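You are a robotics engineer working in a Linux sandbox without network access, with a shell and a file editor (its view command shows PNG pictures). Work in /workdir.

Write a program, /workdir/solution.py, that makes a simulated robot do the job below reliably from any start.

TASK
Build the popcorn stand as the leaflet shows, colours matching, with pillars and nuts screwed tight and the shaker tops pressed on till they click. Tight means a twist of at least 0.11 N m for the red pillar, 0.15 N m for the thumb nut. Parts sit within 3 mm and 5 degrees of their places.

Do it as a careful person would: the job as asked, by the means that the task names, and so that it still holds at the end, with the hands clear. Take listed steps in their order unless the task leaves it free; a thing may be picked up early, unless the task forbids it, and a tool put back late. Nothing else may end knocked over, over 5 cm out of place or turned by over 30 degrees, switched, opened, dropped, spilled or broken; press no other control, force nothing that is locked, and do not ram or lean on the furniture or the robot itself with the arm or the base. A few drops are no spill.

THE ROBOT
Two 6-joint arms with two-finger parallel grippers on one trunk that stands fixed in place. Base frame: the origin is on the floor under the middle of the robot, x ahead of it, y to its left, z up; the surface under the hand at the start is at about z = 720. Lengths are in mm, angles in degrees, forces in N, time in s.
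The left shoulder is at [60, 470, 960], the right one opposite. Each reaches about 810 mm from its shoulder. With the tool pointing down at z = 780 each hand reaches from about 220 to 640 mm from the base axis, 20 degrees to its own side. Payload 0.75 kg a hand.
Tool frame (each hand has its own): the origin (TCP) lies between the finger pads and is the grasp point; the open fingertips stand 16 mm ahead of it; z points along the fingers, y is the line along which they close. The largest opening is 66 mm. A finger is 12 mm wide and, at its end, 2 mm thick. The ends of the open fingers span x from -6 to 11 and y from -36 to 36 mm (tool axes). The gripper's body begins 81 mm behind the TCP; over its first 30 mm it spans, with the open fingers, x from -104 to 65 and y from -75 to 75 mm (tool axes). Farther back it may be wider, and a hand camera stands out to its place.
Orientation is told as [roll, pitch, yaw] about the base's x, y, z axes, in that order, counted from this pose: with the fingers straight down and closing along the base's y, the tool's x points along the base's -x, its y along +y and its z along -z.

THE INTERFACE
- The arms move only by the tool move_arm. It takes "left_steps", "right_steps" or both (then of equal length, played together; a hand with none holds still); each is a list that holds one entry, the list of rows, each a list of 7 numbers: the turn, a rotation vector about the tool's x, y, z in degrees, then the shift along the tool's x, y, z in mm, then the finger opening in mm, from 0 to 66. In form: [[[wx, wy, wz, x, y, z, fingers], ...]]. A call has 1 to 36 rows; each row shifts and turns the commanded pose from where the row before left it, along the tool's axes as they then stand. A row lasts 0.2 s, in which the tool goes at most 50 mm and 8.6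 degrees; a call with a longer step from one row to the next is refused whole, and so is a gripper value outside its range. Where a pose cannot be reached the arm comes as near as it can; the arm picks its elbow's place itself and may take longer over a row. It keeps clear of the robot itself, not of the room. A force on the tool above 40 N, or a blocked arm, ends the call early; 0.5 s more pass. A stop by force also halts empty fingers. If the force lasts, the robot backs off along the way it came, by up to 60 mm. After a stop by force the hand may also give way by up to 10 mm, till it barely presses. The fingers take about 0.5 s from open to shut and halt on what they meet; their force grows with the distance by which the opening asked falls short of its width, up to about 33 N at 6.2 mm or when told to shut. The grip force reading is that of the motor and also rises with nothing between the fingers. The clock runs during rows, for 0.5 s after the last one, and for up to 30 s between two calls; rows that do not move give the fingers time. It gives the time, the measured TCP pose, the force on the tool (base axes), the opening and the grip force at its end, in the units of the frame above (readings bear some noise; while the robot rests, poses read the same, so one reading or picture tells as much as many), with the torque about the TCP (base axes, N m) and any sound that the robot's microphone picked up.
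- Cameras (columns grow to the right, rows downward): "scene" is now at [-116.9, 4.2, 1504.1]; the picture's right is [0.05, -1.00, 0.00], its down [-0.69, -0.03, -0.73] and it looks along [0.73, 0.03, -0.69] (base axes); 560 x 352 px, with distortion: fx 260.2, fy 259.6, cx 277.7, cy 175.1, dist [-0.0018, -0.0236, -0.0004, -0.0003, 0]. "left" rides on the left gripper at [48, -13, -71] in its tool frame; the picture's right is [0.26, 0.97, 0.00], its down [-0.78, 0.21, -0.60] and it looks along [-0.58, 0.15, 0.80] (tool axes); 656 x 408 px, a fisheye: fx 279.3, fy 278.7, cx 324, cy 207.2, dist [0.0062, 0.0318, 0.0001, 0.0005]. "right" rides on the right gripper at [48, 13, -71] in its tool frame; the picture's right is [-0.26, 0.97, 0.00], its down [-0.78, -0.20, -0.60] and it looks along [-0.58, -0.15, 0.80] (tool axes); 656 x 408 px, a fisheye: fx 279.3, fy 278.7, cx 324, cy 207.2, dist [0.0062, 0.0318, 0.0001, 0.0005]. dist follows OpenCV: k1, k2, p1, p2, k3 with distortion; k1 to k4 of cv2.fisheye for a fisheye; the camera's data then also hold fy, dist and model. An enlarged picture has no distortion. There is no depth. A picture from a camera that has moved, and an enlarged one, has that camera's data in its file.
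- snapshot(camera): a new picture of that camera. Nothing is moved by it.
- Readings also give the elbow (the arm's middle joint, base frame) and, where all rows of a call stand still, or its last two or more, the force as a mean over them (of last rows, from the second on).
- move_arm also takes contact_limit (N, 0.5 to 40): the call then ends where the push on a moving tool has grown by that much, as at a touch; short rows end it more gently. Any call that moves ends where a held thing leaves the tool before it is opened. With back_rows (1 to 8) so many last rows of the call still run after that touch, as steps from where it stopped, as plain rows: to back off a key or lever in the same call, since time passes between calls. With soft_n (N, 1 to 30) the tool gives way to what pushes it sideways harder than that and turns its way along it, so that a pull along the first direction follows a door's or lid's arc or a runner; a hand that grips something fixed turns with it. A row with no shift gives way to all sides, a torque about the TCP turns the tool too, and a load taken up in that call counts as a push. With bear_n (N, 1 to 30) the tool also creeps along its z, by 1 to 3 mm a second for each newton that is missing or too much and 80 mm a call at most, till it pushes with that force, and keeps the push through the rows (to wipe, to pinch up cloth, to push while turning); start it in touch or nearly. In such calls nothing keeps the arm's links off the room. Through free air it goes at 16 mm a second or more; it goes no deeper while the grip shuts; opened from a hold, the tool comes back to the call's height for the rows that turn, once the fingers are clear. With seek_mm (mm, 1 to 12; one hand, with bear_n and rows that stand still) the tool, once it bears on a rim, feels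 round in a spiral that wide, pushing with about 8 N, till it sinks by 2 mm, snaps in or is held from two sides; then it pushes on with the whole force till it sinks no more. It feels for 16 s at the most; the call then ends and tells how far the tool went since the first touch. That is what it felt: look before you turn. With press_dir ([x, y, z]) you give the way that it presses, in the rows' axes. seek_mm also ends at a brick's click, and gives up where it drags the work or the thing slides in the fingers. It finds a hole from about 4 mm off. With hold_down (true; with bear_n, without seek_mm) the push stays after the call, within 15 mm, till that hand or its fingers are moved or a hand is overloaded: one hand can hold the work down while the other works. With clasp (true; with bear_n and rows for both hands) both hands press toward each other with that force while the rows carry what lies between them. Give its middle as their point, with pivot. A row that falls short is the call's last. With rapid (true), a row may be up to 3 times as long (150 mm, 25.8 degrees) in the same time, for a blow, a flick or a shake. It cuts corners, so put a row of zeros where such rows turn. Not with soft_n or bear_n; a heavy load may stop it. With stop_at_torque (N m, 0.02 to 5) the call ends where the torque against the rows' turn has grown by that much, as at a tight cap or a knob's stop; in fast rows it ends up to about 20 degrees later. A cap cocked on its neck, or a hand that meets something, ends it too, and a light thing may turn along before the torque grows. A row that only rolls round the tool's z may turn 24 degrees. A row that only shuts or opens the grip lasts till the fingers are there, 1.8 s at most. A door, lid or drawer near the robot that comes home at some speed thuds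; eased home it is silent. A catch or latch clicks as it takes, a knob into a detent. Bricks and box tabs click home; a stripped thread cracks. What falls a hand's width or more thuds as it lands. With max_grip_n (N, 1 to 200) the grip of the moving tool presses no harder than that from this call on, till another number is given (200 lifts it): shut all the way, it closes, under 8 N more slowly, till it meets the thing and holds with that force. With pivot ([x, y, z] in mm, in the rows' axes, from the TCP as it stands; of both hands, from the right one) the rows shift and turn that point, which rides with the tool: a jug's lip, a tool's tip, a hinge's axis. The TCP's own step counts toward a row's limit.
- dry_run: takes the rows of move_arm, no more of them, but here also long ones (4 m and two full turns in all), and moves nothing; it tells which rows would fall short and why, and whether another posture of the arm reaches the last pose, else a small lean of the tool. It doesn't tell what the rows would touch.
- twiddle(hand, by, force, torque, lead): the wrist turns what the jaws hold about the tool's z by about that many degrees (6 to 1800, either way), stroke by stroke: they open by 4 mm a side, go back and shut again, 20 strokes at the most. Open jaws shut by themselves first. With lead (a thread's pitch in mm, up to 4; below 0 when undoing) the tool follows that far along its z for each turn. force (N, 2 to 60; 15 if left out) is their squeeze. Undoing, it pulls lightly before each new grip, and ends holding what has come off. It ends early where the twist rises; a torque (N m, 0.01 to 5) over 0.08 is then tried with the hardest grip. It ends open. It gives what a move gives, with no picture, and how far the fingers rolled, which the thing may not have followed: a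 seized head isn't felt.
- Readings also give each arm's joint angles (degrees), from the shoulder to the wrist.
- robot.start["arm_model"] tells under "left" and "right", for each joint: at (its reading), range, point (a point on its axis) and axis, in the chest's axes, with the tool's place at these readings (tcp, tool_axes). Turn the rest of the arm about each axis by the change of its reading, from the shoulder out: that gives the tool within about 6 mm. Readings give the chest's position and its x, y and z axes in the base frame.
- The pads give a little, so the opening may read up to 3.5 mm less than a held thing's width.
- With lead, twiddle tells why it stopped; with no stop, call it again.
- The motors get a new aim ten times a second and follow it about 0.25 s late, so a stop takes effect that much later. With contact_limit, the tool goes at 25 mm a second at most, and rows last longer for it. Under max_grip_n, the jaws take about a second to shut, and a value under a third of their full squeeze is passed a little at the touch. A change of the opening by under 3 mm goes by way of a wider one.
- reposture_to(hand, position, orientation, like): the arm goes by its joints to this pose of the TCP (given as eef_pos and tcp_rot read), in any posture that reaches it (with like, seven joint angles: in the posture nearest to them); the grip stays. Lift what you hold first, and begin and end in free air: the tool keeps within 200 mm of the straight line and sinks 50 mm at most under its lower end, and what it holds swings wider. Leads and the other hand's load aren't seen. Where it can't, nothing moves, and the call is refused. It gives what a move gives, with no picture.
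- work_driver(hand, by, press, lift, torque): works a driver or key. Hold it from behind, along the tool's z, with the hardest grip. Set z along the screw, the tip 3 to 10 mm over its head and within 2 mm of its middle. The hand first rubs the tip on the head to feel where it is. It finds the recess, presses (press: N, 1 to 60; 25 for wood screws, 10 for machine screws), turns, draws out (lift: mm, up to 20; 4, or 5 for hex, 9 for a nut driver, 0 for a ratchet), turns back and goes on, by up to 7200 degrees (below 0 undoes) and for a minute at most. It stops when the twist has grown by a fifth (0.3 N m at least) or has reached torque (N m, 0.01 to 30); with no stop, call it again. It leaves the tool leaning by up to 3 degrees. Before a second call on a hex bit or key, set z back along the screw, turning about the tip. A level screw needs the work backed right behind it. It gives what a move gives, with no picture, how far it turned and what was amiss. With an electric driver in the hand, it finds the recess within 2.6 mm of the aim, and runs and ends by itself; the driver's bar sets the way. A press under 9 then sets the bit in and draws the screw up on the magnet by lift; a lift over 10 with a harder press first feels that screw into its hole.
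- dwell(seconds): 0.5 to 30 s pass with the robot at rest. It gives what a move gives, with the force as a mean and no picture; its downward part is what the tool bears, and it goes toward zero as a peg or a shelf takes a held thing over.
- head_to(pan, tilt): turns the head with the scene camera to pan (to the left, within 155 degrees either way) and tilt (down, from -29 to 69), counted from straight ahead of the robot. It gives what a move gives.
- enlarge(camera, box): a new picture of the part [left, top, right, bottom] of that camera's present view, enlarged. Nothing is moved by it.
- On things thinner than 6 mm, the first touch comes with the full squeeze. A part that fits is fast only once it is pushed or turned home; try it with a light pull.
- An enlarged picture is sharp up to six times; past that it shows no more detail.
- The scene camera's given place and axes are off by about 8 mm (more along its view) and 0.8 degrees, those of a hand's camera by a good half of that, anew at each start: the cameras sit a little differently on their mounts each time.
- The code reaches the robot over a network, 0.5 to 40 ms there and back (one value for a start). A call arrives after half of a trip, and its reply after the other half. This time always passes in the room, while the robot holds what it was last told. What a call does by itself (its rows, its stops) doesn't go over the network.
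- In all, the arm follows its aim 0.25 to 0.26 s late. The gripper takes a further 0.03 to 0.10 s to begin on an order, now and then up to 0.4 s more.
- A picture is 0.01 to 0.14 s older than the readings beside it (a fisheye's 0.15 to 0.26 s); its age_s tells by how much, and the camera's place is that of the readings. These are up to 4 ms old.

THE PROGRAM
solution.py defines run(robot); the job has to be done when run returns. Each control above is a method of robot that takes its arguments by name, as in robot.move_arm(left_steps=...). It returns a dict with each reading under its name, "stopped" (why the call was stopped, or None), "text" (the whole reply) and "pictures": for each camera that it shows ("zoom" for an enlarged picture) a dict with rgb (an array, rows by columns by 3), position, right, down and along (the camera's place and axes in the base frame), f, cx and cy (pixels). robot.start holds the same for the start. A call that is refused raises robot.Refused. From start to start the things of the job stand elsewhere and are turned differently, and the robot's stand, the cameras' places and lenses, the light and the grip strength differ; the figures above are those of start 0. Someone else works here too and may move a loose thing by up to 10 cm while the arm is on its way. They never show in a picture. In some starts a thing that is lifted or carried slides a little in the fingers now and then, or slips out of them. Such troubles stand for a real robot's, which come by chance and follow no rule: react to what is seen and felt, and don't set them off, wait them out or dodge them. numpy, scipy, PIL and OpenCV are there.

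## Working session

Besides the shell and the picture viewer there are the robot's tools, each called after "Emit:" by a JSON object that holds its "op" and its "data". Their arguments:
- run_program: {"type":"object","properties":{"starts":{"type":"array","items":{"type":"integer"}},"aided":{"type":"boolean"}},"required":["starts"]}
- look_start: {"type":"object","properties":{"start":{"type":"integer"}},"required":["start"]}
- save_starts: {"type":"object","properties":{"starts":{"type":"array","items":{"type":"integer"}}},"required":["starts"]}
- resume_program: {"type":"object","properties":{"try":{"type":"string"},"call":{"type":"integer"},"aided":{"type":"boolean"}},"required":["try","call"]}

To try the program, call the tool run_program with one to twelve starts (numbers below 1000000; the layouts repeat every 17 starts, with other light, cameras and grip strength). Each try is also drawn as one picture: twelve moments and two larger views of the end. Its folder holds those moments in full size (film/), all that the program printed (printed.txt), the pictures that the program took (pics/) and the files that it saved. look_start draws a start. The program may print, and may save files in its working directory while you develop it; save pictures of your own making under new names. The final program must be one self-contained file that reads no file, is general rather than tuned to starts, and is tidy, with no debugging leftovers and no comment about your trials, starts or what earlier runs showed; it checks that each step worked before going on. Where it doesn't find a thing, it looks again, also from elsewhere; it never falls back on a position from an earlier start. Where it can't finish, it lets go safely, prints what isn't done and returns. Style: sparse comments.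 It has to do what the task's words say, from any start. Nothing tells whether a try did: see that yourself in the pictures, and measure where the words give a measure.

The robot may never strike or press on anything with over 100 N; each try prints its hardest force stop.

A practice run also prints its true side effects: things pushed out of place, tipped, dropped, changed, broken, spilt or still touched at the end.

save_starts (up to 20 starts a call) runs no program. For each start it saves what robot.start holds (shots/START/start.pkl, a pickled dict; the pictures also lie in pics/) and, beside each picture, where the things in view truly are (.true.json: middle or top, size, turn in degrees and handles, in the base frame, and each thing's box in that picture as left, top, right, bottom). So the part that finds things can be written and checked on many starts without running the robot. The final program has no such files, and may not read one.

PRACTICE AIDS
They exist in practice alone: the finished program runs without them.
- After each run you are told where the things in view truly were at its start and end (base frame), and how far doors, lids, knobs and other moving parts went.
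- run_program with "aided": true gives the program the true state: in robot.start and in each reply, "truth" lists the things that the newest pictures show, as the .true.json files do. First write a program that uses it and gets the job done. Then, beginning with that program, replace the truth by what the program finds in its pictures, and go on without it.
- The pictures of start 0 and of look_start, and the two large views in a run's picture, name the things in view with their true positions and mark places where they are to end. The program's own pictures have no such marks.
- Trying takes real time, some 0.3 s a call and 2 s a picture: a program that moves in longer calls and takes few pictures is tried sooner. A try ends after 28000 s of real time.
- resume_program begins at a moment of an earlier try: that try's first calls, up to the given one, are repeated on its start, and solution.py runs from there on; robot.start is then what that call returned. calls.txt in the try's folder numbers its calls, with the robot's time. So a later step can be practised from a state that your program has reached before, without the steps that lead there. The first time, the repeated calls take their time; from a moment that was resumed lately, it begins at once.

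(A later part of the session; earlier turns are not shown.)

Emit:
{"op": "resume_program", "data": {"try": "027_start14", "call": 311, "aided": true}}

```text
start 14: the program ran to its end; ended at 411 s after 0 calls; force stops 0; side effects: none; picture: runs/030_start14/film.png
truly, at the start (base frame, mm): popcorn stand base middle [557.0, -3.0, 736.0], turned -85.0 degrees; tub rack middle [558.0, 295.0, 749.0], turned -90.0 degrees; popcorn sign middle [658.0, 295.0, 775.0], turned -90.0 degrees; blue striped popcorn tub middle [789.0, -388.0, 763.0], turned -41.0 degrees; salt shaker middle [641.0, -285.0, 762.0], turned 178.0 degrees; yellow striped popcorn tub middle [632.0, -203.0, 772.0], turned 29.0 degrees; cheese shaker middle [581.0, -482.0, 753.0], turned -157.0 degrees; red striped popcorn tub middle [320.0, -306.0, 763.0], turned -126.0 degrees; chilli shaker middle [456.0, -209.0, 762.0], turned 2.0 degrees; red pillar middle [450.0, 479.0, 751.0], turned -1.0 degrees; thumb nut middle [395.0, 184.0, 730.0], turned -54.0 degrees; red pillar middle [363.0, 300.0, 751.0], turned 64.0 degrees; thumb nut middle [378.0, -37.0, 730.0], turned 7.0 degrees; blue shaker top middle [552.0, -411.0, 737.0], turned -33.0 degrees; yellow shaker top middle [463.0, -490.0, 728.0], turned -113.0 degrees; red shaker top middle [475.0, -313.0, 737.0], turned 103.0 degrees
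truly, at the end (base frame, mm): popcorn stand base middle [318.0, -34.0, 736.0], turned -90.0 degrees; tub rack middle [558.0, 295.0, 749.0], turned -90.0 degrees; popcorn sign middle [658.0, 295.0, 775.0], turned -90.0 degrees; blue striped popcorn tub middle [789.0, -388.0, 763.0], turned -41.0 degrees; salt shaker middle [641.0, -285.0, 762.0], turned 178.0 degrees; yellow striped popcorn tub middle [632.0, -203.0, 772.0], turned 29.0 degrees; cheese shaker middle [581.0, -482.0, 753.0], turned -157.0 degrees; red striped popcorn tub middle [320.0, -306.0, 763.0], turned -126.0 degrees; chilli shaker middle [456.0, -209.0, 762.0], turned 2.0 degrees; red pillar middle [339.0, 85.0, 771.0], turned 66.0 degrees; thumb nut middle [395.0, 184.0, 730.0], turned -54.0 degrees; red pillar middle [363.0, 300.0, 751.0], turned 64.0 degrees; thumb nut middle [383.0, -393.0, 730.0], turned 14.0 degrees; blue shaker top middle [552.0, -411.0, 737.0], turned -33.0 degrees; yellow shaker top middle [463.0, -490.0, 728.0], turned -113.0 degrees; red shaker top middle [475.0, -313.0, 737.0], turned 103.0 degrees
^^^^^^^^^^^
  File "solution.py", line 1805, in rec
    def rec(kind, **k): pickle.dump(pack(dict(k, kind=kind, n=G['n'])), REC); REC.flush()
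                        ~~~~~~~~~~~^^^^^^^^^^^^^^^^^^^^^^^^^^^^^^^^^^^^^^^^^
AttributeError: Can't get local object 'run.<locals>.init.<locals>.get_bearings'

t 0 []
```

```bash
cd /workdir && ls && cat src/dbg.py && cat build.py && cat ed.py && cat lg.sh
```

```text
build.py
crops.py
ed.py
fitcam.py
fitkin.py
lay.py
lg.sh
lib.py
maps.py
mock.py
mockall.sh
mont.py
pics
plane.py
rect.py
runs
shots
solution.py
src
start0
t1.py
t2.py
t3.py
t4.py
t5.py
tcal.py
tcal2.py
tcal3.py
tfind.py
tfind2.py
tik.py
tj.py
tplate.py
v
why.py

import pickle, time, sys, traceback, base64
LOG = open('log.txt', 'w'); REC = open('rec.pkl', 'wb'); T0 = time.time()
np.set_printoptions(precision=2, suppress=True, linewidth=220)
G = dict(n=0, t=0, truth=[], setbacks=[])
def log(*a): print(*a, file=LOG, flush=True)
KNOWN = ('stopped', 'text', 't', 'truth', 'pictures', 'chest position', 'chest axes', 'head pan, tilt')
SH = dict(BASE=BASE, RACK=RACK, SIGN=SIGN, BOARD=BOARD, LEAFLET=LEAFLET, PILLAR=PILLAR, NUT=NUT, TUB=TUB, SHAKER=SHAKER, TOP=TOP)
TN = {'blue tub': 'blue striped', 'red tub': 'red striped', 'yellow tub': 'yellow striped', 'blue shaker': 'salt', 'yellow shaker': 'cheese', 'red shaker': 'chilli', 'blue top': 'blue shaker top', 'red top': 'red shaker top', 'yellow top': 'yellow shaker top'}
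def pack(x):
    if isinstance(x, Thing):
        s = next((k for k in SH if SH[k] is x.shape), None) or tuple(np.r_[x.shape.middle - x.shape.half, x.shape.middle + x.shape.half])
        return {'T': (x.name, s, x.p, x.R, x.colour)}
    if isinstance(x, View): return {'V': x.id}
    if isinstance(x, Grasp): return {'G': pack(list(x))}
    if isinstance(x, dict): return {k: pack(v) for k, v in x.items()}
    if isinstance(x, (list, tuple)): return [pack(v) for v in x]
    return x
def unpack(x):
    if isinstance(x, dict):
        if 'T' in x:
            n, s, p, R, c = x['T']; return Thing(n, SH[s] if isinstance(s, str) else Block(*s), p, R, c)
        if 'G' in x: return Grasp(*unpack(x['G']))
        return {k: unpack(v) for k, v in x.items()}
    return [unpack(v) for v in x] if isinstance(x, list) else x
def rec(kind, **k): pickle.dump(pack(dict(k, kind=kind, n=G['n'])), REC); REC.flush()
def true_of(thing):
    c = [t for t in G['truth'] if TN.get(thing.name, thing.name.split()[-1]) in t['name']]
    return min(c, key=lambda t: norm(thing.middle - t['centre'])) if c else None
def err(thing):
    t = true_of(thing)
    if not t: return ''
    d = thing.middle + 5.5 * Z * (thing.shape is BASE) - t['centre']
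    return 'ERR %s tilt %s' % (d.round(1), t['tilt']) + (' yaw %.1f' % wrap(heading(thing.R[:, 0]) - t['yaw']) if isinstance(thing.shape, Plate) else '')
def log_move(A, n):
    r = A.reply; f = sys._getframe(2); names = []
    while f and len(names) < 2:
        if f.f_code.co_name not in ('follow', 'send', 'move'): names.append(f.f_code.co_name)
        f = f.f_back
    x = {k: v for k, v in r.items() if k not in KNOWN and not k.startswith(('left_', 'right_')) and 'joints allow' not in k}
    log('    .', G['n'], A.side[0], '<'.join(names), n, 't', r['t'], 'p', A.p.round(1), 'z', np.degrees(A.R[:2, 2]).round(1), 'q6 %.0f' % A.q[5], 'F', A.force, 'T', A.torque, 'w', A.width, r[A.side + '_grasp_force'], r['stopped'] or '', x or '')
    rec('move', side=A.side, who=names, aim=A.aim, raw=A.raw, bias=A.bias, force=A.force, torque=A.torque, p=A.p, R=A.R, width=A.width)
def log_view(view, A):
    view.id = G['n']
    if A: rec('view', side=A.side, raw=A.raw, eye=view.eye, Rc=view.R, p=A.p, R=A.R, width=A.width, errors=A.errors, truth=G['truth'])
    else:
        cv2.imwrite('top%d.png' % view.id, view.rgb[..., ::-1]); rec('top', eye=view.eye, Rc=view.R, f=view.focus[0], c=view.centre, truth=G['truth'])
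def log_calibration(B, shots, top, base, scores):
    log('  calibrated', scores, base.p, err(base)); rec('cal', top=top, eye=top.eye, Rc=top.R, base=base, shots=[s[2] for s in shots], errors=[a.errors for a in B.arms])
def log_spot(B, views, thing, known, area, found, score):
    log('  spot', G['n'], thing.name, '%.2f' % score, found.middle.round(1), 'tilt %.0f' % found.tilt, err(found))
    rec('spot', views=views, thing=thing, known=known, area=area, found=found, score=score, true=true_of(found))
def log_fit(B, views, thing, spread, known, options, found, score):
    who = sys._getframe(2).f_code.co_name
    log('   fit', G['n'], who, thing.name, '%.2f' % score, 'd', (found.middle - thing.middle).round(1), 'r', rotvec(found.R @ thing.R.T).round(1), err(found))
    rec('fit', who=who, views=views, thing=thing, spread=spread, known=known, options=options, found=found, score=score, true=true_of(found))
def log_setback(B, e):
    log('SETBACK', G['n'], e); G['setbacks'].append('%d %s' % (G['n'], e))
    if len(G['setbacks']) > G.get('most', 8): raise KeyboardInterrupt
def log_step(B, *a):
    log('STEP', G['n'], 't', G['t'], 'real', round(time.time() - T0), *a)
    rec('state', step=a, B={k: v for k, v in vars(B).items() if k not in ('robot', 'arms', 'left', 'right', 'takers')},
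        arms=[{k: v for k, v in vars(A).items() if k not in ('robot', 'reply')} for A in B.arms])
    if a[-1] == G.get('until'): raise KeyboardInterrupt
class Counted:
    def __init__(s, robot): s.r = robot; s.start = dict(robot.start); s.Refused = robot.Refused; G['truth'] = s.start.get('truth', [])
    def __getattr__(s, k):
        def call(**kw):
            r = getattr(s.r, k)(**kw); G['n'] += 1; G['t'] = r.get('t', G['t']); G['truth'] = r.get('truth', []); return r
        return call
real_run, real_init = run, Builder.__init__
def run(robot):
    robot = Counted(robot)
    if G.get('state'):
        S = unpack(pickle.loads(base64.b64decode(G['state']))); G['n'] = S['n']
        robot.start['pictures'] = {s: dict(right=X, down=Y, along=Z) for s in ('left', 'right')}
        if 'left_eef_pos' not in robot.start: robot.start.update({k: v for k, v in robot.dwell(seconds=0.5).items() if k != 'pictures'})
        def init(B, r):
            real_init(B, r); vars(B).update(S['B'])
            for A, a in zip(B.arms, S['arms']): vars(A).update(a)
            def get_bearings(): pass
            B.get_bearings = get_bearings
            if G.get('test'): B.build = lambda: G['test'](B)
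        Builder.__init__ = init
    try: real_run(robot)
    except KeyboardInterrupt: pass
    except Exception: log(traceback.format_exc()); print(traceback.format_exc()[-300:])
    log('END', G['n'], G['t'], round(time.time() - T0)); print('t', G['t'], G['setbacks'])
"""build.py final | dev [until=NAME] [most=N] [from=RUN:STEPNAME|RUN:call] [test=file]"""
import sys,glob,re,pickle,base64,ast
src=''.join(open(f).read() for f in sorted(glob.glob('/workdir/src/[a-z]_*.py')))
def records(run):
    with open(glob.glob('/workdir/runs/%s*'%run)[0]+'/rec.pkl','rb') as f:
        while True:
            try: yield pickle.load(f)
            except EOFError: return
if __name__=='__main__':
  if sys.argv[1]=='final':
    src=''.join(l for l in src.splitlines(True) if not re.match(r'\s*log(_\w+)?\(',l) and '#dbg' not in l)
    print('long lines',[i+1 for i,l in enumerate(src.splitlines()) if len(l)>104])
  else:
    src+=open('/workdir/src/dbg.py').read()
    for k,v in (a.split('=') for a in sys.argv[2:]):
        if k=='from':
            run,at=v.split(':'); r=next(r for r in records(run) if r['kind']=='state' and at in(r['step'][-1],str(r['n'])))
            print('resume at call',r['n']); src+='G["state"]=%r\n'%base64.b64encode(pickle.dumps(r))
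        elif k=='test': src+=open(v).read()+'\nG["test"]=test\n'
        else: src+='G[%r]=%r\n'%(k,int(v) if v.isdigit() else v)
  ast.parse(src); open('/workdir/solution.py','w').write(src); print(len(src.splitlines()),'lines')
def sub(f,a,b,n=1):
    import glob
    f=glob.glob('/workdir/src/%s_*.py'%f)[0] if len(f)==1 else f
    s=open(f).read(); assert a in s,(f,a); assert n!=1 or s.count(a)==1,('many',a); open(f,'w').write(s.replace(a,b))
def swap(f,name,new):
    "replace def name (function or method) by new text"
    import glob,re
    f=glob.glob('/workdir/src/%s_*.py'%f)[0]; s=open(f).read()
    m=re.search(r'^( *)def %s\('%name,s,re.M); ind=len(m.group(1))
    e=re.search(r'\n+(?= {0,%d}[^ \n]|\Z)'%ind,s[m.end():]); end=m.end()+e.start()
    open(f,'w').write(s[:m.start()]+new.strip('\n')+s[end:] if new else s[:m.start()].rstrip('\n')+s[end:])
# lg.sh RUN [from to] : non-move lines ; lm.sh for moves
f=$(ls -d runs/$1* | head -1)/log.txt
awk -v a=${2:-0} -v b=${3:-999999} -v m=${M:-0} '$1=="."{n=$2; if(!m) next} n>=a&&n<=b' $f | tr -s ' ' | sed 's/\[ /[/g; s/ \]/]/g; s/np.float64//g; s/array//g; s/\.\([] ]\)/\1/g' | cut -c1-${W:-170}
```

```bash
cd /workdir && cat src/a_arm.py src/b_shapes.py
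```

```text
"""Builds the popcorn stand with two arms.

Lengths are in mm and angles in degrees, in the robot's base frame.
"""
from collections import namedtuple
from contextlib import suppress
from functools import cached_property
from itertools import combinations, product

import cv2
import numpy as np
from scipy.spatial.transform import Rotation

X, Y, Z = np.eye(3)
DOWN = np.diag([-1.0, 1.0, -1.0])


class Setback(Exception):
    """A step did not work this time."""


# ---------------------------------------------------------------- geometry

def vec(*values):
    return np.array(values, float)


def norm(v):
    return np.linalg.norm(v, axis=-1)


def unit(v):
    return v / (norm(v)[..., None] + 1e-12)


def rot(v):
    return Rotation.from_rotvec(v, degrees=True).as_matrix()


def rotvec(R):
    return Rotation.from_matrix(R).as_rotvec(degrees=True)


def about(i, j, angle):
    a = np.radians(angle)
    R = np.zeros(np.shape(a) + (3, 3))
    R[..., 3 - i - j, 3 - i - j] = 1
    R[..., i, i] = R[..., j, j] = np.cos(a)
    R[..., j, i] = np.sin(a)
    R[..., i, j] = -R[..., j, i]
    return R


def rx(angle):
    return about(1, 2, angle)


def ry(angle):
    return about(2, 0, angle)


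def rz(angle):
    return about(0, 1, angle)


def heading(v):
    return np.degrees(np.arctan2(v[..., 1], v[..., 0]))


def between(a, b):
    return np.degrees(np.arccos(np.clip((unit(a) * unit(b)).sum(-1), -1, 1)))


def wrap(angle):
    return (angle + 180) % 360 - 180


def swing(a, b):
    """The shortest rotation that takes direction a to direction b."""
    return rot(unit(np.cross(a, b) + [1e-9, 0, 0]) * between(a, b)[..., None])


# -------------------------------------------------------------------- arms

ELBOW, FOREARM, HAND = vec(59.55, 0, 300), 300.0, 199.7
UPPER_ARM, ELBOW_BEND = norm(ELBOW), between(ELBOW, Z)
LOWEST = vec(-120, -60, 21, -150, 4, -172)
HIGHEST = vec(120, 69.8, 160, 150, 123, 172)
FRICTION = vec(0.15, 0.76, 0.4, 0.13, 0.14, 0.1)
CAMERA = vec(48.05, -12.73, -70.95)
OPEN = 66.0


def chain(q):
    """Elbow, wrist, tool point and tool axes as seen from the shoulder."""
    R = rz(q[..., 0]) @ ry(q[..., 1])
    elbow = R @ ELBOW
    R = R @ ry(q[..., 2])
    wrist = elbow + R[..., 2] * FOREARM
    R = R @ rz(q[..., 3]) @ ry(q[..., 4]) @ rz(q[..., 5])
    return elbow, wrist, wrist + R[..., 2] * HAND, R


class Arm:
    """One arm, steered in true joint angles with sag and friction fed forward."""

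    def __init__(self, robot, side):
        self.robot, self.side = robot, side
        self.sign = 1 if side == 'left' else -1
        self.shoulder = vec(60, 470 * self.sign, 960)
        self.raw = np.zeros(6)
        self.correct(np.zeros(18))
        self.bias = np.zeros(6)
        self.opening = OPEN
        self.heard = ''
        self.held = self.grasp = None
        self.slipped = False
        self.read(robot.start)
        self.aim = self.raw - self.sag(self.raw)
        picture = robot.start['pictures'][side]
        self.mount = chain(self.raw)[3].T @ camera_axes(picture)

    def correct(self, errors):
        """Sets the joint offsets and the shift and turn of the camera and of the shoulder."""
        self.errors = errors
        self.origin, self.stance = self.shoulder + errors[12:15], rot(errors[15:])
        self.update()

    def forward(self, q):
        _, _, p, R = chain(q)
        return self.origin + p @ self.stance.T, self.stance @ R

    def inverse(self, p, R, least_bend=0.0):
        R = self.stance.T @ R
        w = (p - self.origin) @ self.stance - HAND * R[..., 2]
        c = (norm(w) ** 2 - UPPER_ARM ** 2 - FOREARM ** 2) / (2 * UPPER_ARM * FOREARM)
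        bend = np.maximum(np.arccos(np.clip(c, -1, 1)), np.radians(least_bend))
        lift = np.arctan2(FOREARM * np.sin(bend), UPPER_ARM + FOREARM * np.cos(bend))
        q1, q2 = heading(w), between(w, Z) - np.degrees(lift) - ELBOW_BEND
        q3 = np.degrees(bend) + ELBOW_BEND
        M = np.swapaxes(rz(q1) @ ry(q2 + q3), -1, -2) @ R
        q6 = heading(M[..., 2, :] * [-1, 1, 1])
        return np.stack([q1, q2, q3, heading(M[..., 2]), between(M[..., 2], Z), q6], -1)

    def reaches(self, q, margin=0.0):
        q, margin = q - self.errors[:6], margin * vec(1, 0.3, 1, 1, 1, 1)
        return ((q > LOWEST + margin) & (q < HIGHEST - margin)).all(-1)

    def jacobian(self, q, tip=np.zeros(3)):
        p, R = self.forward(q + np.vstack([np.zeros(6), np.eye(6) * 0.01]))
        p = p + R @ tip
        return np.hstack([p[1:] - p[0], rotvec(R[1:] @ R[0].T)]).T / 0.01

    @staticmethod
    def sag(q):
        a, b, c = np.sin(np.radians([q[1] + ELBOW_BEND, q[1] + q[2], q[1] + q[2] + q[4]]))
        return vec(0, 0.82 * a + 0.6 * b + 0.21 * c, 0.4 * b + 0.09 * c, 0, 0.1 * b + 0.3 * c, 0)

    def camera(self, raw, errors):
        _, _, p, R = chain(raw + errors[:6])
        eye = p + R @ (CAMERA * [1, self.sign, 1] + errors[6:9])
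        stance = rot(errors[15:])
        return (self.shoulder + errors[12:15] + stance @ eye,
                stance @ R @ rot(errors[9:12]) @ self.mount)

    def read(self, reply):
        """Takes in a reply; the rounded joint readings are refined by the pose."""
        def get(name):
            return np.array(reply[f'{self.side}_{name}'], float)
        q = get('joint angles')[[0, 1, 3, 4, 5, 6]]
        q[[0, 3, 5]] *= -self.sign
        _, _, p, R = chain(q)
        told = Rotation.from_euler('xyz', get('tcp_rot'), degrees=True).as_matrix() @ DOWN
        weight = vec(0.4, 0.4, 0.4, 1, 1, 1)
        J = self.jacobian(q) * weight[:, None]
        miss = np.r_[get('eef_pos') - self.shoulder - p, rotvec(told @ R.T)] * weight
        self.raw = q + np.linalg.solve(J.T @ J + np.eye(6), J.T @ miss)
        self.force, self.torque = get('wrist_force'), get('wrist_torque')
        self.width = float(get('gripper_width'))
        self.stopped = reply.get('stopped')
        self.heard += str(reply.get('heard') or '')
        self.reply = reply  #dbg
        self.update()

    def update(self):
        self.q = self.raw + self.errors[:6]
        self.p, self.R = self.forward(self.q)

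    def anchor(self):
        """Sets the commanded pose anew, so that it is known exactly."""
        _, _, p, R = chain(self.raw - self.sag(self.raw))
        p = p + self.shoulder
        like = np.insert(self.raw * [-self.sign, 1, 1, -self.sign, 1, -self.sign], 2, 0)
        turn = Rotation.from_matrix(R @ DOWN).as_euler('xyz', degrees=True)
        self.aim, self.bias = self.raw - self.sag(self.raw), np.zeros(6)
        with suppress(self.robot.Refused):
            self.read(self.robot.reposture_to(hand=self.side, position=p.tolist(),
                                              orientation=turn.tolist(), like=like.tolist()))

    def send(self, aims, **options):
        """Plays commanded joint angles as rows; False if the robot stopped."""
        rows = []
        for aim in aims:
            (p0, R0), (p1, R1) = self.forward(self.aim), self.forward(aim)
            turn = rotvec(R0.T @ R1)
            limit = 23.5 if norm(turn[:2]) < 1e-4 and norm((R0.T @ (p1 - p0))[:2]) < 1e-3 else 8.5
            n = int(max(norm(turn) / limit, norm(p1 - p0) / 49)) + 1
            for i in range(n):
                shift = (R0 @ rot(turn * i / n)).T @ (p1 - p0) / n
                rows.append(np.r_[turn / n, shift, self.opening].round(4).tolist())
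            self.aim = np.array(aim)
        for i in range(0, len(rows), 36):
            reply = self.robot.move_arm(**{self.side + '_steps': [rows[i:i + 36]]}, **options)
            self.read(reply)
            self.stopped = self.stopped or next((k for k in reply if 'out of reach' in k), None)
            log_move(self, len(rows))
            if self.stopped:
                self.slipped = 'left the tool' in self.stopped
                self.aim = self.raw.copy()
                return False
        return True

    def lag(self):
        """How far each joint's command runs ahead of the joint."""
        return self.aim + self.sag(self.raw) - self.bias - self.raw

    def follow(self, path, free=True, **options):
        """Moves through true joint angles; free moves also train the bias."""
        lead, last, aims = np.clip(self.lag(), -FRICTION, FRICTION), self.q, []
        start = self.q
        for q in path:
            lead = np.clip(lead + (q - last) * 16, -FRICTION, FRICTION)
            aims.append(q - self.errors[:6] - self.sag(q) + self.bias + lead)
            last = q
        done = self.send(aims, **options)
        if done and free:
            driven = (abs(lead) >= FRICTION) & (abs(last - start) > 0.03)
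            self.bias = np.clip(self.bias + 0.35 * driven * (last - self.q), -0.8, 0.8)
        return done

    def line(self, p, R, step=10.0, start=None):
        """Joint angles along a straight line of the tool."""
        q = self.q if start is None else start
        p0, R0 = self.forward(q)
        turn = rotvec(R @ R0.T)
        n = int(max(norm(p - p0) / step, norm(turn) / 7)) + 1
        t = np.arange(1, n + 1)[:, None] / n
        return self.inverse(p0 + (p - p0) * t, rot(turn * t) @ R0)

    def rise(self, q, height):
        """Joint angles that lead straight up to a height, as nearly as the arm can."""
        p, R = self.forward(q)
        if height < p[2] + 2:
            return q[None]
        path = self.inverse(np.linspace(p, vec(*p[:2], height), int((height - p[2]) / 30) + 2)[1:], R, 12)
        return np.vstack([q, np.clip(path, LOWEST + self.errors[:6], HIGHEST + self.errors[:6])])

    def arc(self, a, b, bow=0.0):
        """Joint angles along a line of the joints, bowed sideways by the first joint."""
        def at(t):
            return a + np.outer(t, b - a) + np.outer(4 * t * (1 - t), [bow, 0, 0, 0, 0, 0])
        q = at(np.linspace(0, 1, 13))
        p, R = self.forward(q)
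        turns = norm(rotvec(R[1:] @ np.swapaxes(R[:-1], 1, 2)))
        n = int(12 * max(norm(np.diff(p, axis=0)).max() / 42, turns.max() / 7.6,
                         abs(np.diff(q[:, :3], axis=0)).max() / 7)) + 1
        return at(np.arange(1, n + 1) / n)

    def slide(self, p, R=None, step=10.0, **options):
        path = self.line(p, self.R if R is None else R, step)
        if not self.reaches(path, -2.5).all():
            raise Setback('a place is out of reach')
        return self.follow(path, **options)

    def settle(self, p, R, within=0.6, tip=np.zeros(3), height=1.5, turn=1.0, tries=6):
        """Corrects in free air until the tool's point `tip` stands where it should."""
        weight = 1 / vec(within, within, height, 1, 1, turn)
        for _ in range(tries):
            miss = np.r_[p + R @ tip - self.p - self.R @ tip, rotvec(R @ self.R.T)] * weight
            if max(norm(miss[:2]), abs(miss[2]), norm(miss[3:5]), abs(miss[5])) < 1:
                return
            J = self.jacobian(self.q, tip) * weight[:, None]
            options = []
            for used in range(8):
                joints = [j for j in range(6) if j > 2 or used >> j & 1]
                change = np.zeros(6)
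                A = J[:, joints]
                change[joints] = np.linalg.solve(A.T @ A + 0.05 * np.eye(len(joints)), A.T @ miss)
                options.append((norm(J @ change - miss) ** 2 + 0.2 * len(joints), change))
            change = min(options, key=lambda option: option[0])[1]
            if not self.follow([self.q + 0.9 * change * (abs(change) > 0.04)]):
                return

    def lower(self, p, R, step=2.5, push=6.0):
        """Sinks to p in short steps until something bears; gives the height left."""
        z = self.p[2]
        while self.p[2] > p[2] + 1 and z > self.p[2] - push:
            z = min(z, self.p[2]) - min(step, max(self.p[2] - p[2], 1.5))
            q = self.inverse(vec(*p[:2], z), R)
            q[3:] = self.inverse(vec(*p[:2], max(z, self.p[2] - step)), R)[3:]
            if not self.follow([q], free=False):
                break
        return self.p[2] - p[2]

    def roll(self, angle, sink=0.0, step=23.0, **options):
        """Turns about the tool's axis."""
        n = int(abs(angle) / step) + 1
        p, R = self.forward(self.aim)
        t = np.arange(1, n + 1) / n
        return self.send(self.inverse(p + np.outer(t * sink, R[:, 2]), R @ rz(t * angle)), **options)

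    def twist(self):
        """The torque against a tightening turn of the tool."""
        return -self.torque @ self.R[:, 2]

    def ease(self):
        """Stops pressing on whatever the tool touches, without turning back."""
        self.send([np.r_[(self.raw - self.sag(self.raw) + self.bias)[:5], self.aim[5]]])

    def fingers(self, opening, **options):
        self.opening = float(np.clip(opening, 0, OPEN))
        self.send([self.aim] * 2, **options)


def camera_axes(picture):
    u, _, v = np.linalg.svd(np.c_[picture['right'], picture['down'], picture['along']])
    return u @ v


# ------------------------------------------------------------------ shapes

def circle(x, y, r, n=32):
    a = np.arange(n) * 2 * np.pi / n
    return np.c_[x + r * np.cos(a), y + r * np.sin(a)]


def oblong(x0, y0, x1, y1, r=0.0):
    corners = [(x1 - r, y1 - r), (x0 + r, y1 - r), (x0 + r, y0 + r), (x1 - r, y0 + r)]
    return np.vstack([np.roll(circle(*corner, r, 16), -4 * i, 0)[:5 if r else 1]
                      for i, corner in enumerate(corners)])


def mirrored(half):
    return np.vstack([half, np.array(half, float)[::-1] * [-1, 1]])


def raised(points, z):
    return np.c_[points, np.full(len(points), float(z))]


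def grid(*axes):
    return np.stack(np.meshgrid(*axes, indexing='ij'), -1).reshape(-1, len(axes)).astype(float)


def trace(loops, step):
    """Points and directions along closed polygons."""
    points, ways = [], []
    for loop in loops:
        for a, b in zip(loop, np.roll(loop, -1, 0)):
            n = int(norm(b - a) / step) + 1
            points += [a + (b - a) * (i + 0.5) / n for i in range(n)]
            ways += [unit(b - a)] * n
    return np.array(points), np.array(ways)


def both(a, b):
    """The signed distance to the common part of two shapes at right angles."""
    return np.minimum(np.maximum(a, b), 0) + np.hypot(np.maximum(a, 0), np.maximum(b, 0))


class Figure:
    """The signed distance to a plane figure whose first loop is the outer one."""

    def __init__(self, loops, grain):
        self.low, self.high, self.grain = loops[0].min(0) - 30, loops[0].max(0) + 30, grain
        inside = np.zeros(np.int32((self.high - self.low) / grain + 2)[::-1], np.uint8)
        cv2.fillPoly(inside, [np.int32((loop - self.low) / grain + 0.5) for loop in loops], 1)
        self.field = grain * (cv2.distanceTransform(1 - inside, cv2.DIST_L2, 0)
                              - cv2.distanceTransform(inside, cv2.DIST_L2, 0) + inside)

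    def distance(self, u, v):
        a, b = np.clip(u, self.low[0], self.high[0]), np.clip(v, self.low[1], self.high[1])
        column = np.int32((a - self.low[0]) / self.grain + 0.5)
        row = np.int32((b - self.low[1]) / self.grain + 0.5)
        return self.field[row, column] + np.hypot(u - a, v - b)


class Block:
    """A box, given by two opposite corners, that only has to be kept clear of."""

    def __init__(self, *corners):
        low, high = vec(*corners).reshape(2, 3)
        self.middle, self.half = (low + high) / 2, (high - low) / 2
        self.size = norm(self.half)

    def distance(self, P):
        x, y, z = np.moveaxis(abs(P - self.middle) - self.half, -1, 0)
        return both(both(x, y), z)


class Plate:
    """A flat part between two heights, with holes and printed marks."""

    def __init__(self, rim, bottom, top, holes=(), marks=(), floor=None, step=4.0):
        self.bottom, self.top, self.floor = bottom, top, floor
        self.whole, self.holed = Figure([rim], 0.5), Figure([rim, *holes], 0.5)
        self.points, self.ways = trace([rim, *holes, *marks], step)
        self.cloud = np.vstack([raised(trace([rim], 14)[0], z) for z in (bottom, top)])
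        self.middle = (self.cloud.min(0) + self.cloud.max(0)) / 2
        self.size = norm(self.cloud - self.middle).max()

    def distance(self, P):
        x, y, z = np.moveaxis(P, -1, 0)
        d = both(self.holed.distance(x, y), np.maximum(z - self.top, self.bottom - z))
        if self.floor is None:
            return d
        return np.minimum(d, both(self.whole.distance(x, y),
                                  np.maximum(z - self.floor, self.bottom - z)))

    def outline(self, eye):
        return raised(self.points, self.top if eye[2] > 0 else self.bottom), raised(self.ways, 0)


class Round:
    """A body of revolution.

    The profile lists (radius, height); rings are its visible circles as (radius,
    height, rounding); sides are the profile's segments that show as straight
    edges; paint is where it bears its colour.
    """

    def __init__(self, profile, rings, sides, paint):
        self.profile, self.rings, self.sides = np.array(profile, float), rings, sides
        self.section = Figure([mirrored(profile)], 0.25)
        self.radius, self.top = self.profile.max(0)
        self.cloud = np.vstack([raised(circle(0, 0, r, 12), z) for r, z in profile])
        self.paint = np.vstack([raised(circle(0, 0, r, 19), z) for r, z in paint])
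        self.middle = Z * self.top / 2
        self.size = norm(self.cloud - self.middle).max()

    def distance(self, P):
        return self.section.distance(np.hypot(P[..., 0], P[..., 1]), P[..., 2])

    def outline(self, eye):
        points, ways = [], []
        for r, z, rounding in self.rings:
            out = raised(circle(0, 0, 1, int(min(12 + 2 * r, 48))), 0)
            core = out * (r - rounding) + Z * (z - rounding)
            sight = eye - core
            slope = np.arctan2(-(sight * out).sum(1), sight[:, 2])[:, None]
            keep = (slope[:, 0] > 0) & (slope[:, 0] < np.pi / 2) | (rounding < 2)
            slope = np.where(slope > 0, np.minimum(slope, np.pi / 2), np.minimum(-slope, 0.8))
            points.append((core + rounding * (out * np.cos(slope) + Z * np.sin(slope)))[keep])
            ways.append(np.cross(Z, out)[keep])
        for i in self.sides:
            (r0, z0), (r1, z1) = self.profile[i:i + 2]
            c = (r0 + (r1 - r0) * (eye[2] - z0) / (z1 - z0)) / (norm(eye[:2]) + 1e-9)
            for sign in (-1, 1) if abs(c) < 1 else ():
                out = rz(heading(eye) + sign * np.degrees(np.arccos(c)))[:, 0]
                a, b = out * r0 + Z * z0, out * r1 + Z * z1
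                n = int(norm(np.cross(b - a, unit(eye - a))) * 6 / self.radius) + 1
                points.append(a + np.outer(np.arange(n) + 0.5, b - a) / n)
                ways.append(np.tile(unit(b - a), (n, 1)))
        points, ways = np.vstack(points), np.vstack(ways)
        seen = self.shows(points, eye)
        return points[seen], ways[seen]

    def shows(self, points, eye):
        steps = np.arange(1.5, 2 * self.size, 1.5)[:, None, None]
        return self.distance(points + steps * unit(eye - points)).min(0) > -0.3


TABLE = 720.0
AREA = np.array([[250.0, -650.0], [830.0, 560.0]])
PAD_X = 2.3
POCKETS = {'blue': -66.0, 'yellow': 0.0, 'red': 66.0}
STUDS = {'left': -119.0, 'right': 119.0}
POCKET_Y, STUD_Y, SLOT_Y = -53.0, 20.0, 42.0

BASE = Plate(oblong(-135, -82.5, 135, 82.5, 12), 0, 20, floor=12,
             holes=[circle(x, POCKET_Y, 20) for x in POCKETS.values()])
RACK = Plate(oblong(-133, -38, 133, 54, 12), 0, 8,
             holes=[*(circle(x, 0, 27.35) for x in POCKETS.values()),
                    *(circle(x, 0, 3.9, 12) for x in STUDS.values()),
                    oblong(-15.65, SLOT_Y - 2.5, 15.65, SLOT_Y + 2.5)])
SIGN = Plate(mirrored([(13, 0), (15, 2), (15, 21), (30, 21), (30, 52), (65, 56), (65, 92)]),
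             -2, 2, marks=[oblong(-61, 59, 61, 88)], step=3)
BOARD = Plate(oblong(-130, -140, 130, 140, 12), 0, 9)
LEAFLET = Plate(oblong(-210, 0, 210, 297), -30, 0)
PILLAR = Round([(12.5, 0), (12.5, 44.5), (3, 44.5), (3, 62.5)],
               rings=[(12.5, 0, 0), (12.5, 44.5, 0.5), (2.6, 62.5, 0)], sides=[0, 2],
               paint=[(12.5, 8), (12.5, 22), (12.5, 36)])
NUT = Round([(12.5, 0), (12.5, 16), (11.3, 18.8), (8.5, 20)],
            rings=[(12.5, 0, 0), (12.5, 20, 4)], sides=[0],
            paint=[(12.5, 7), (12.5, 14)])
TUB = Round([(21, 0), (29, 85), (27, 85), (19, 3)],
            rings=[(21, 0, 0), (29, 85, 0)], sides=[0],
            paint=[(22.5, 15), (25, 42), (27.5, 70)])
SHAKER = Round([(19, 0), (19, 50), (16, 55), (16, 66)],
               rings=[(19, 0, 0), (19, 17, 0), (19, 41, 0), (16, 66, 0)], sides=[0, 2],
               paint=[(19, 20), (19, 38)])
TOP = Round([(19, 0), (19, 15), (18, 16)],
            rings=[(19, 0, 0), (19, 16, 1.2)], sides=[0],
            paint=[(19, 8), (14, 16), (5, 16)])

# The parts in the leaflet's order: place on the base, arm, and the part to aim by.
# A part meets its stud or hole `entry` above its place and sinks freely to `rest` above it.
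Seat = namedtuple('Seat', 'place side guide entry rest')
SEATS = {
    **{f'{s} pillar': Seat(vec(x, STUD_Y, 20), s, 'base', 11, 4.2) for s, x in STUDS.items()},
    'rack': Seat(vec(0, STUD_Y, 64.5), 'left', 'base', 18, 0),
    **{f'{s} nut': Seat(vec(x, STUD_Y, 72.5), s, 'rack', 10, 6) for s, x in STUDS.items()},
    'sign': Seat(vec(0, STUD_Y + SLOT_Y, 51.5), 'left', 'rack', 21, 0),
    **{f'{c} tub': Seat(vec(x, STUD_Y, 20), 'right', 'rack', 53, 0) for c, x in POCKETS.items()},
    **{f'{c} shaker': Seat(vec(x, POCKET_Y, 12), 'right', 'base', 8, 0) for c, x in POCKETS.items()},
    **{f'{c} top': Seat(vec(x, POCKET_Y, 68), 'right', 'base', 10, 0) for c, x in POCKETS.items()}}
TIGHT = {PILLAR: 0.11, NUT: 0.15}


class Thing:
    """A shape at a place."""

    def __init__(self, name, shape, p=np.zeros(3), R=np.eye(3), colour=None):
        self.name, self.shape, self.p, self.R, self.colour = name, shape, p, R, colour

    def at(self, p, R=None):
        return Thing(self.name, self.shape, p, self.R if R is None else R, self.colour)

    def place(self, local):
        return local @ self.R.T + self.p

    def moved(self, p, R):
        """The thing as seen from outside the frame (p, R) that it is given in."""
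        return self.at(p + R @ self.p, R @ self.R)

    def within(self, p, R):
        return self.at((self.p - p) @ R, R.T @ self.R)

    def local(self, P):
        return (P - self.p) @ self.R

    @property
    def middle(self):
        return self.place(self.shape.middle)

    @property
    def cloud(self):
        return self.place(self.shape.cloud)

    @property
    def tilt(self):
        return between(self.R[:, 2], Z)

    def distance(self, P):
        return self.shape.distance(self.local(P))

    def outline(self, eye, others=()):
        """The edges seen from `eye`, as points and directions."""
        points, ways = self.shape.outline(self.local(eye))
        points, ways = self.place(points), ways @ self.R.T
        for other in others:
            rays = unit(eye - points)
            along = ((other.middle - points) * rays).sum(1)
            near = norm(other.middle - points - along[:, None] * rays) < other.shape.size
            if near.any() and other.shape.size < 170:
                steps = np.arange(-other.shape.size, other.shape.size, 2.5)[:, None]
                steps = np.clip(along[near] + steps, 4, norm(eye - points[near]))
                near[near] = other.distance(points[near] + steps[..., None] * rays[near]).min(0) < 0.8
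                points, ways = points[~near], ways[~near]
        return points, ways


def finger(heights, opening, side, across=(-1, 1)):
    """Points on a finger's two faces at these heights of the tool's frame."""
    u, v, z = grid(across, (0, 1), heights).T
    x = np.interp(z, [-45, 16], [0, PAD_X]) + u * np.interp(z, [-75, -45, 16], [22, 29, 6])
    return np.c_[x, side * (opening / 2 + v * np.minimum(2 + 0.38 * (16 - z), 25)), z]
```

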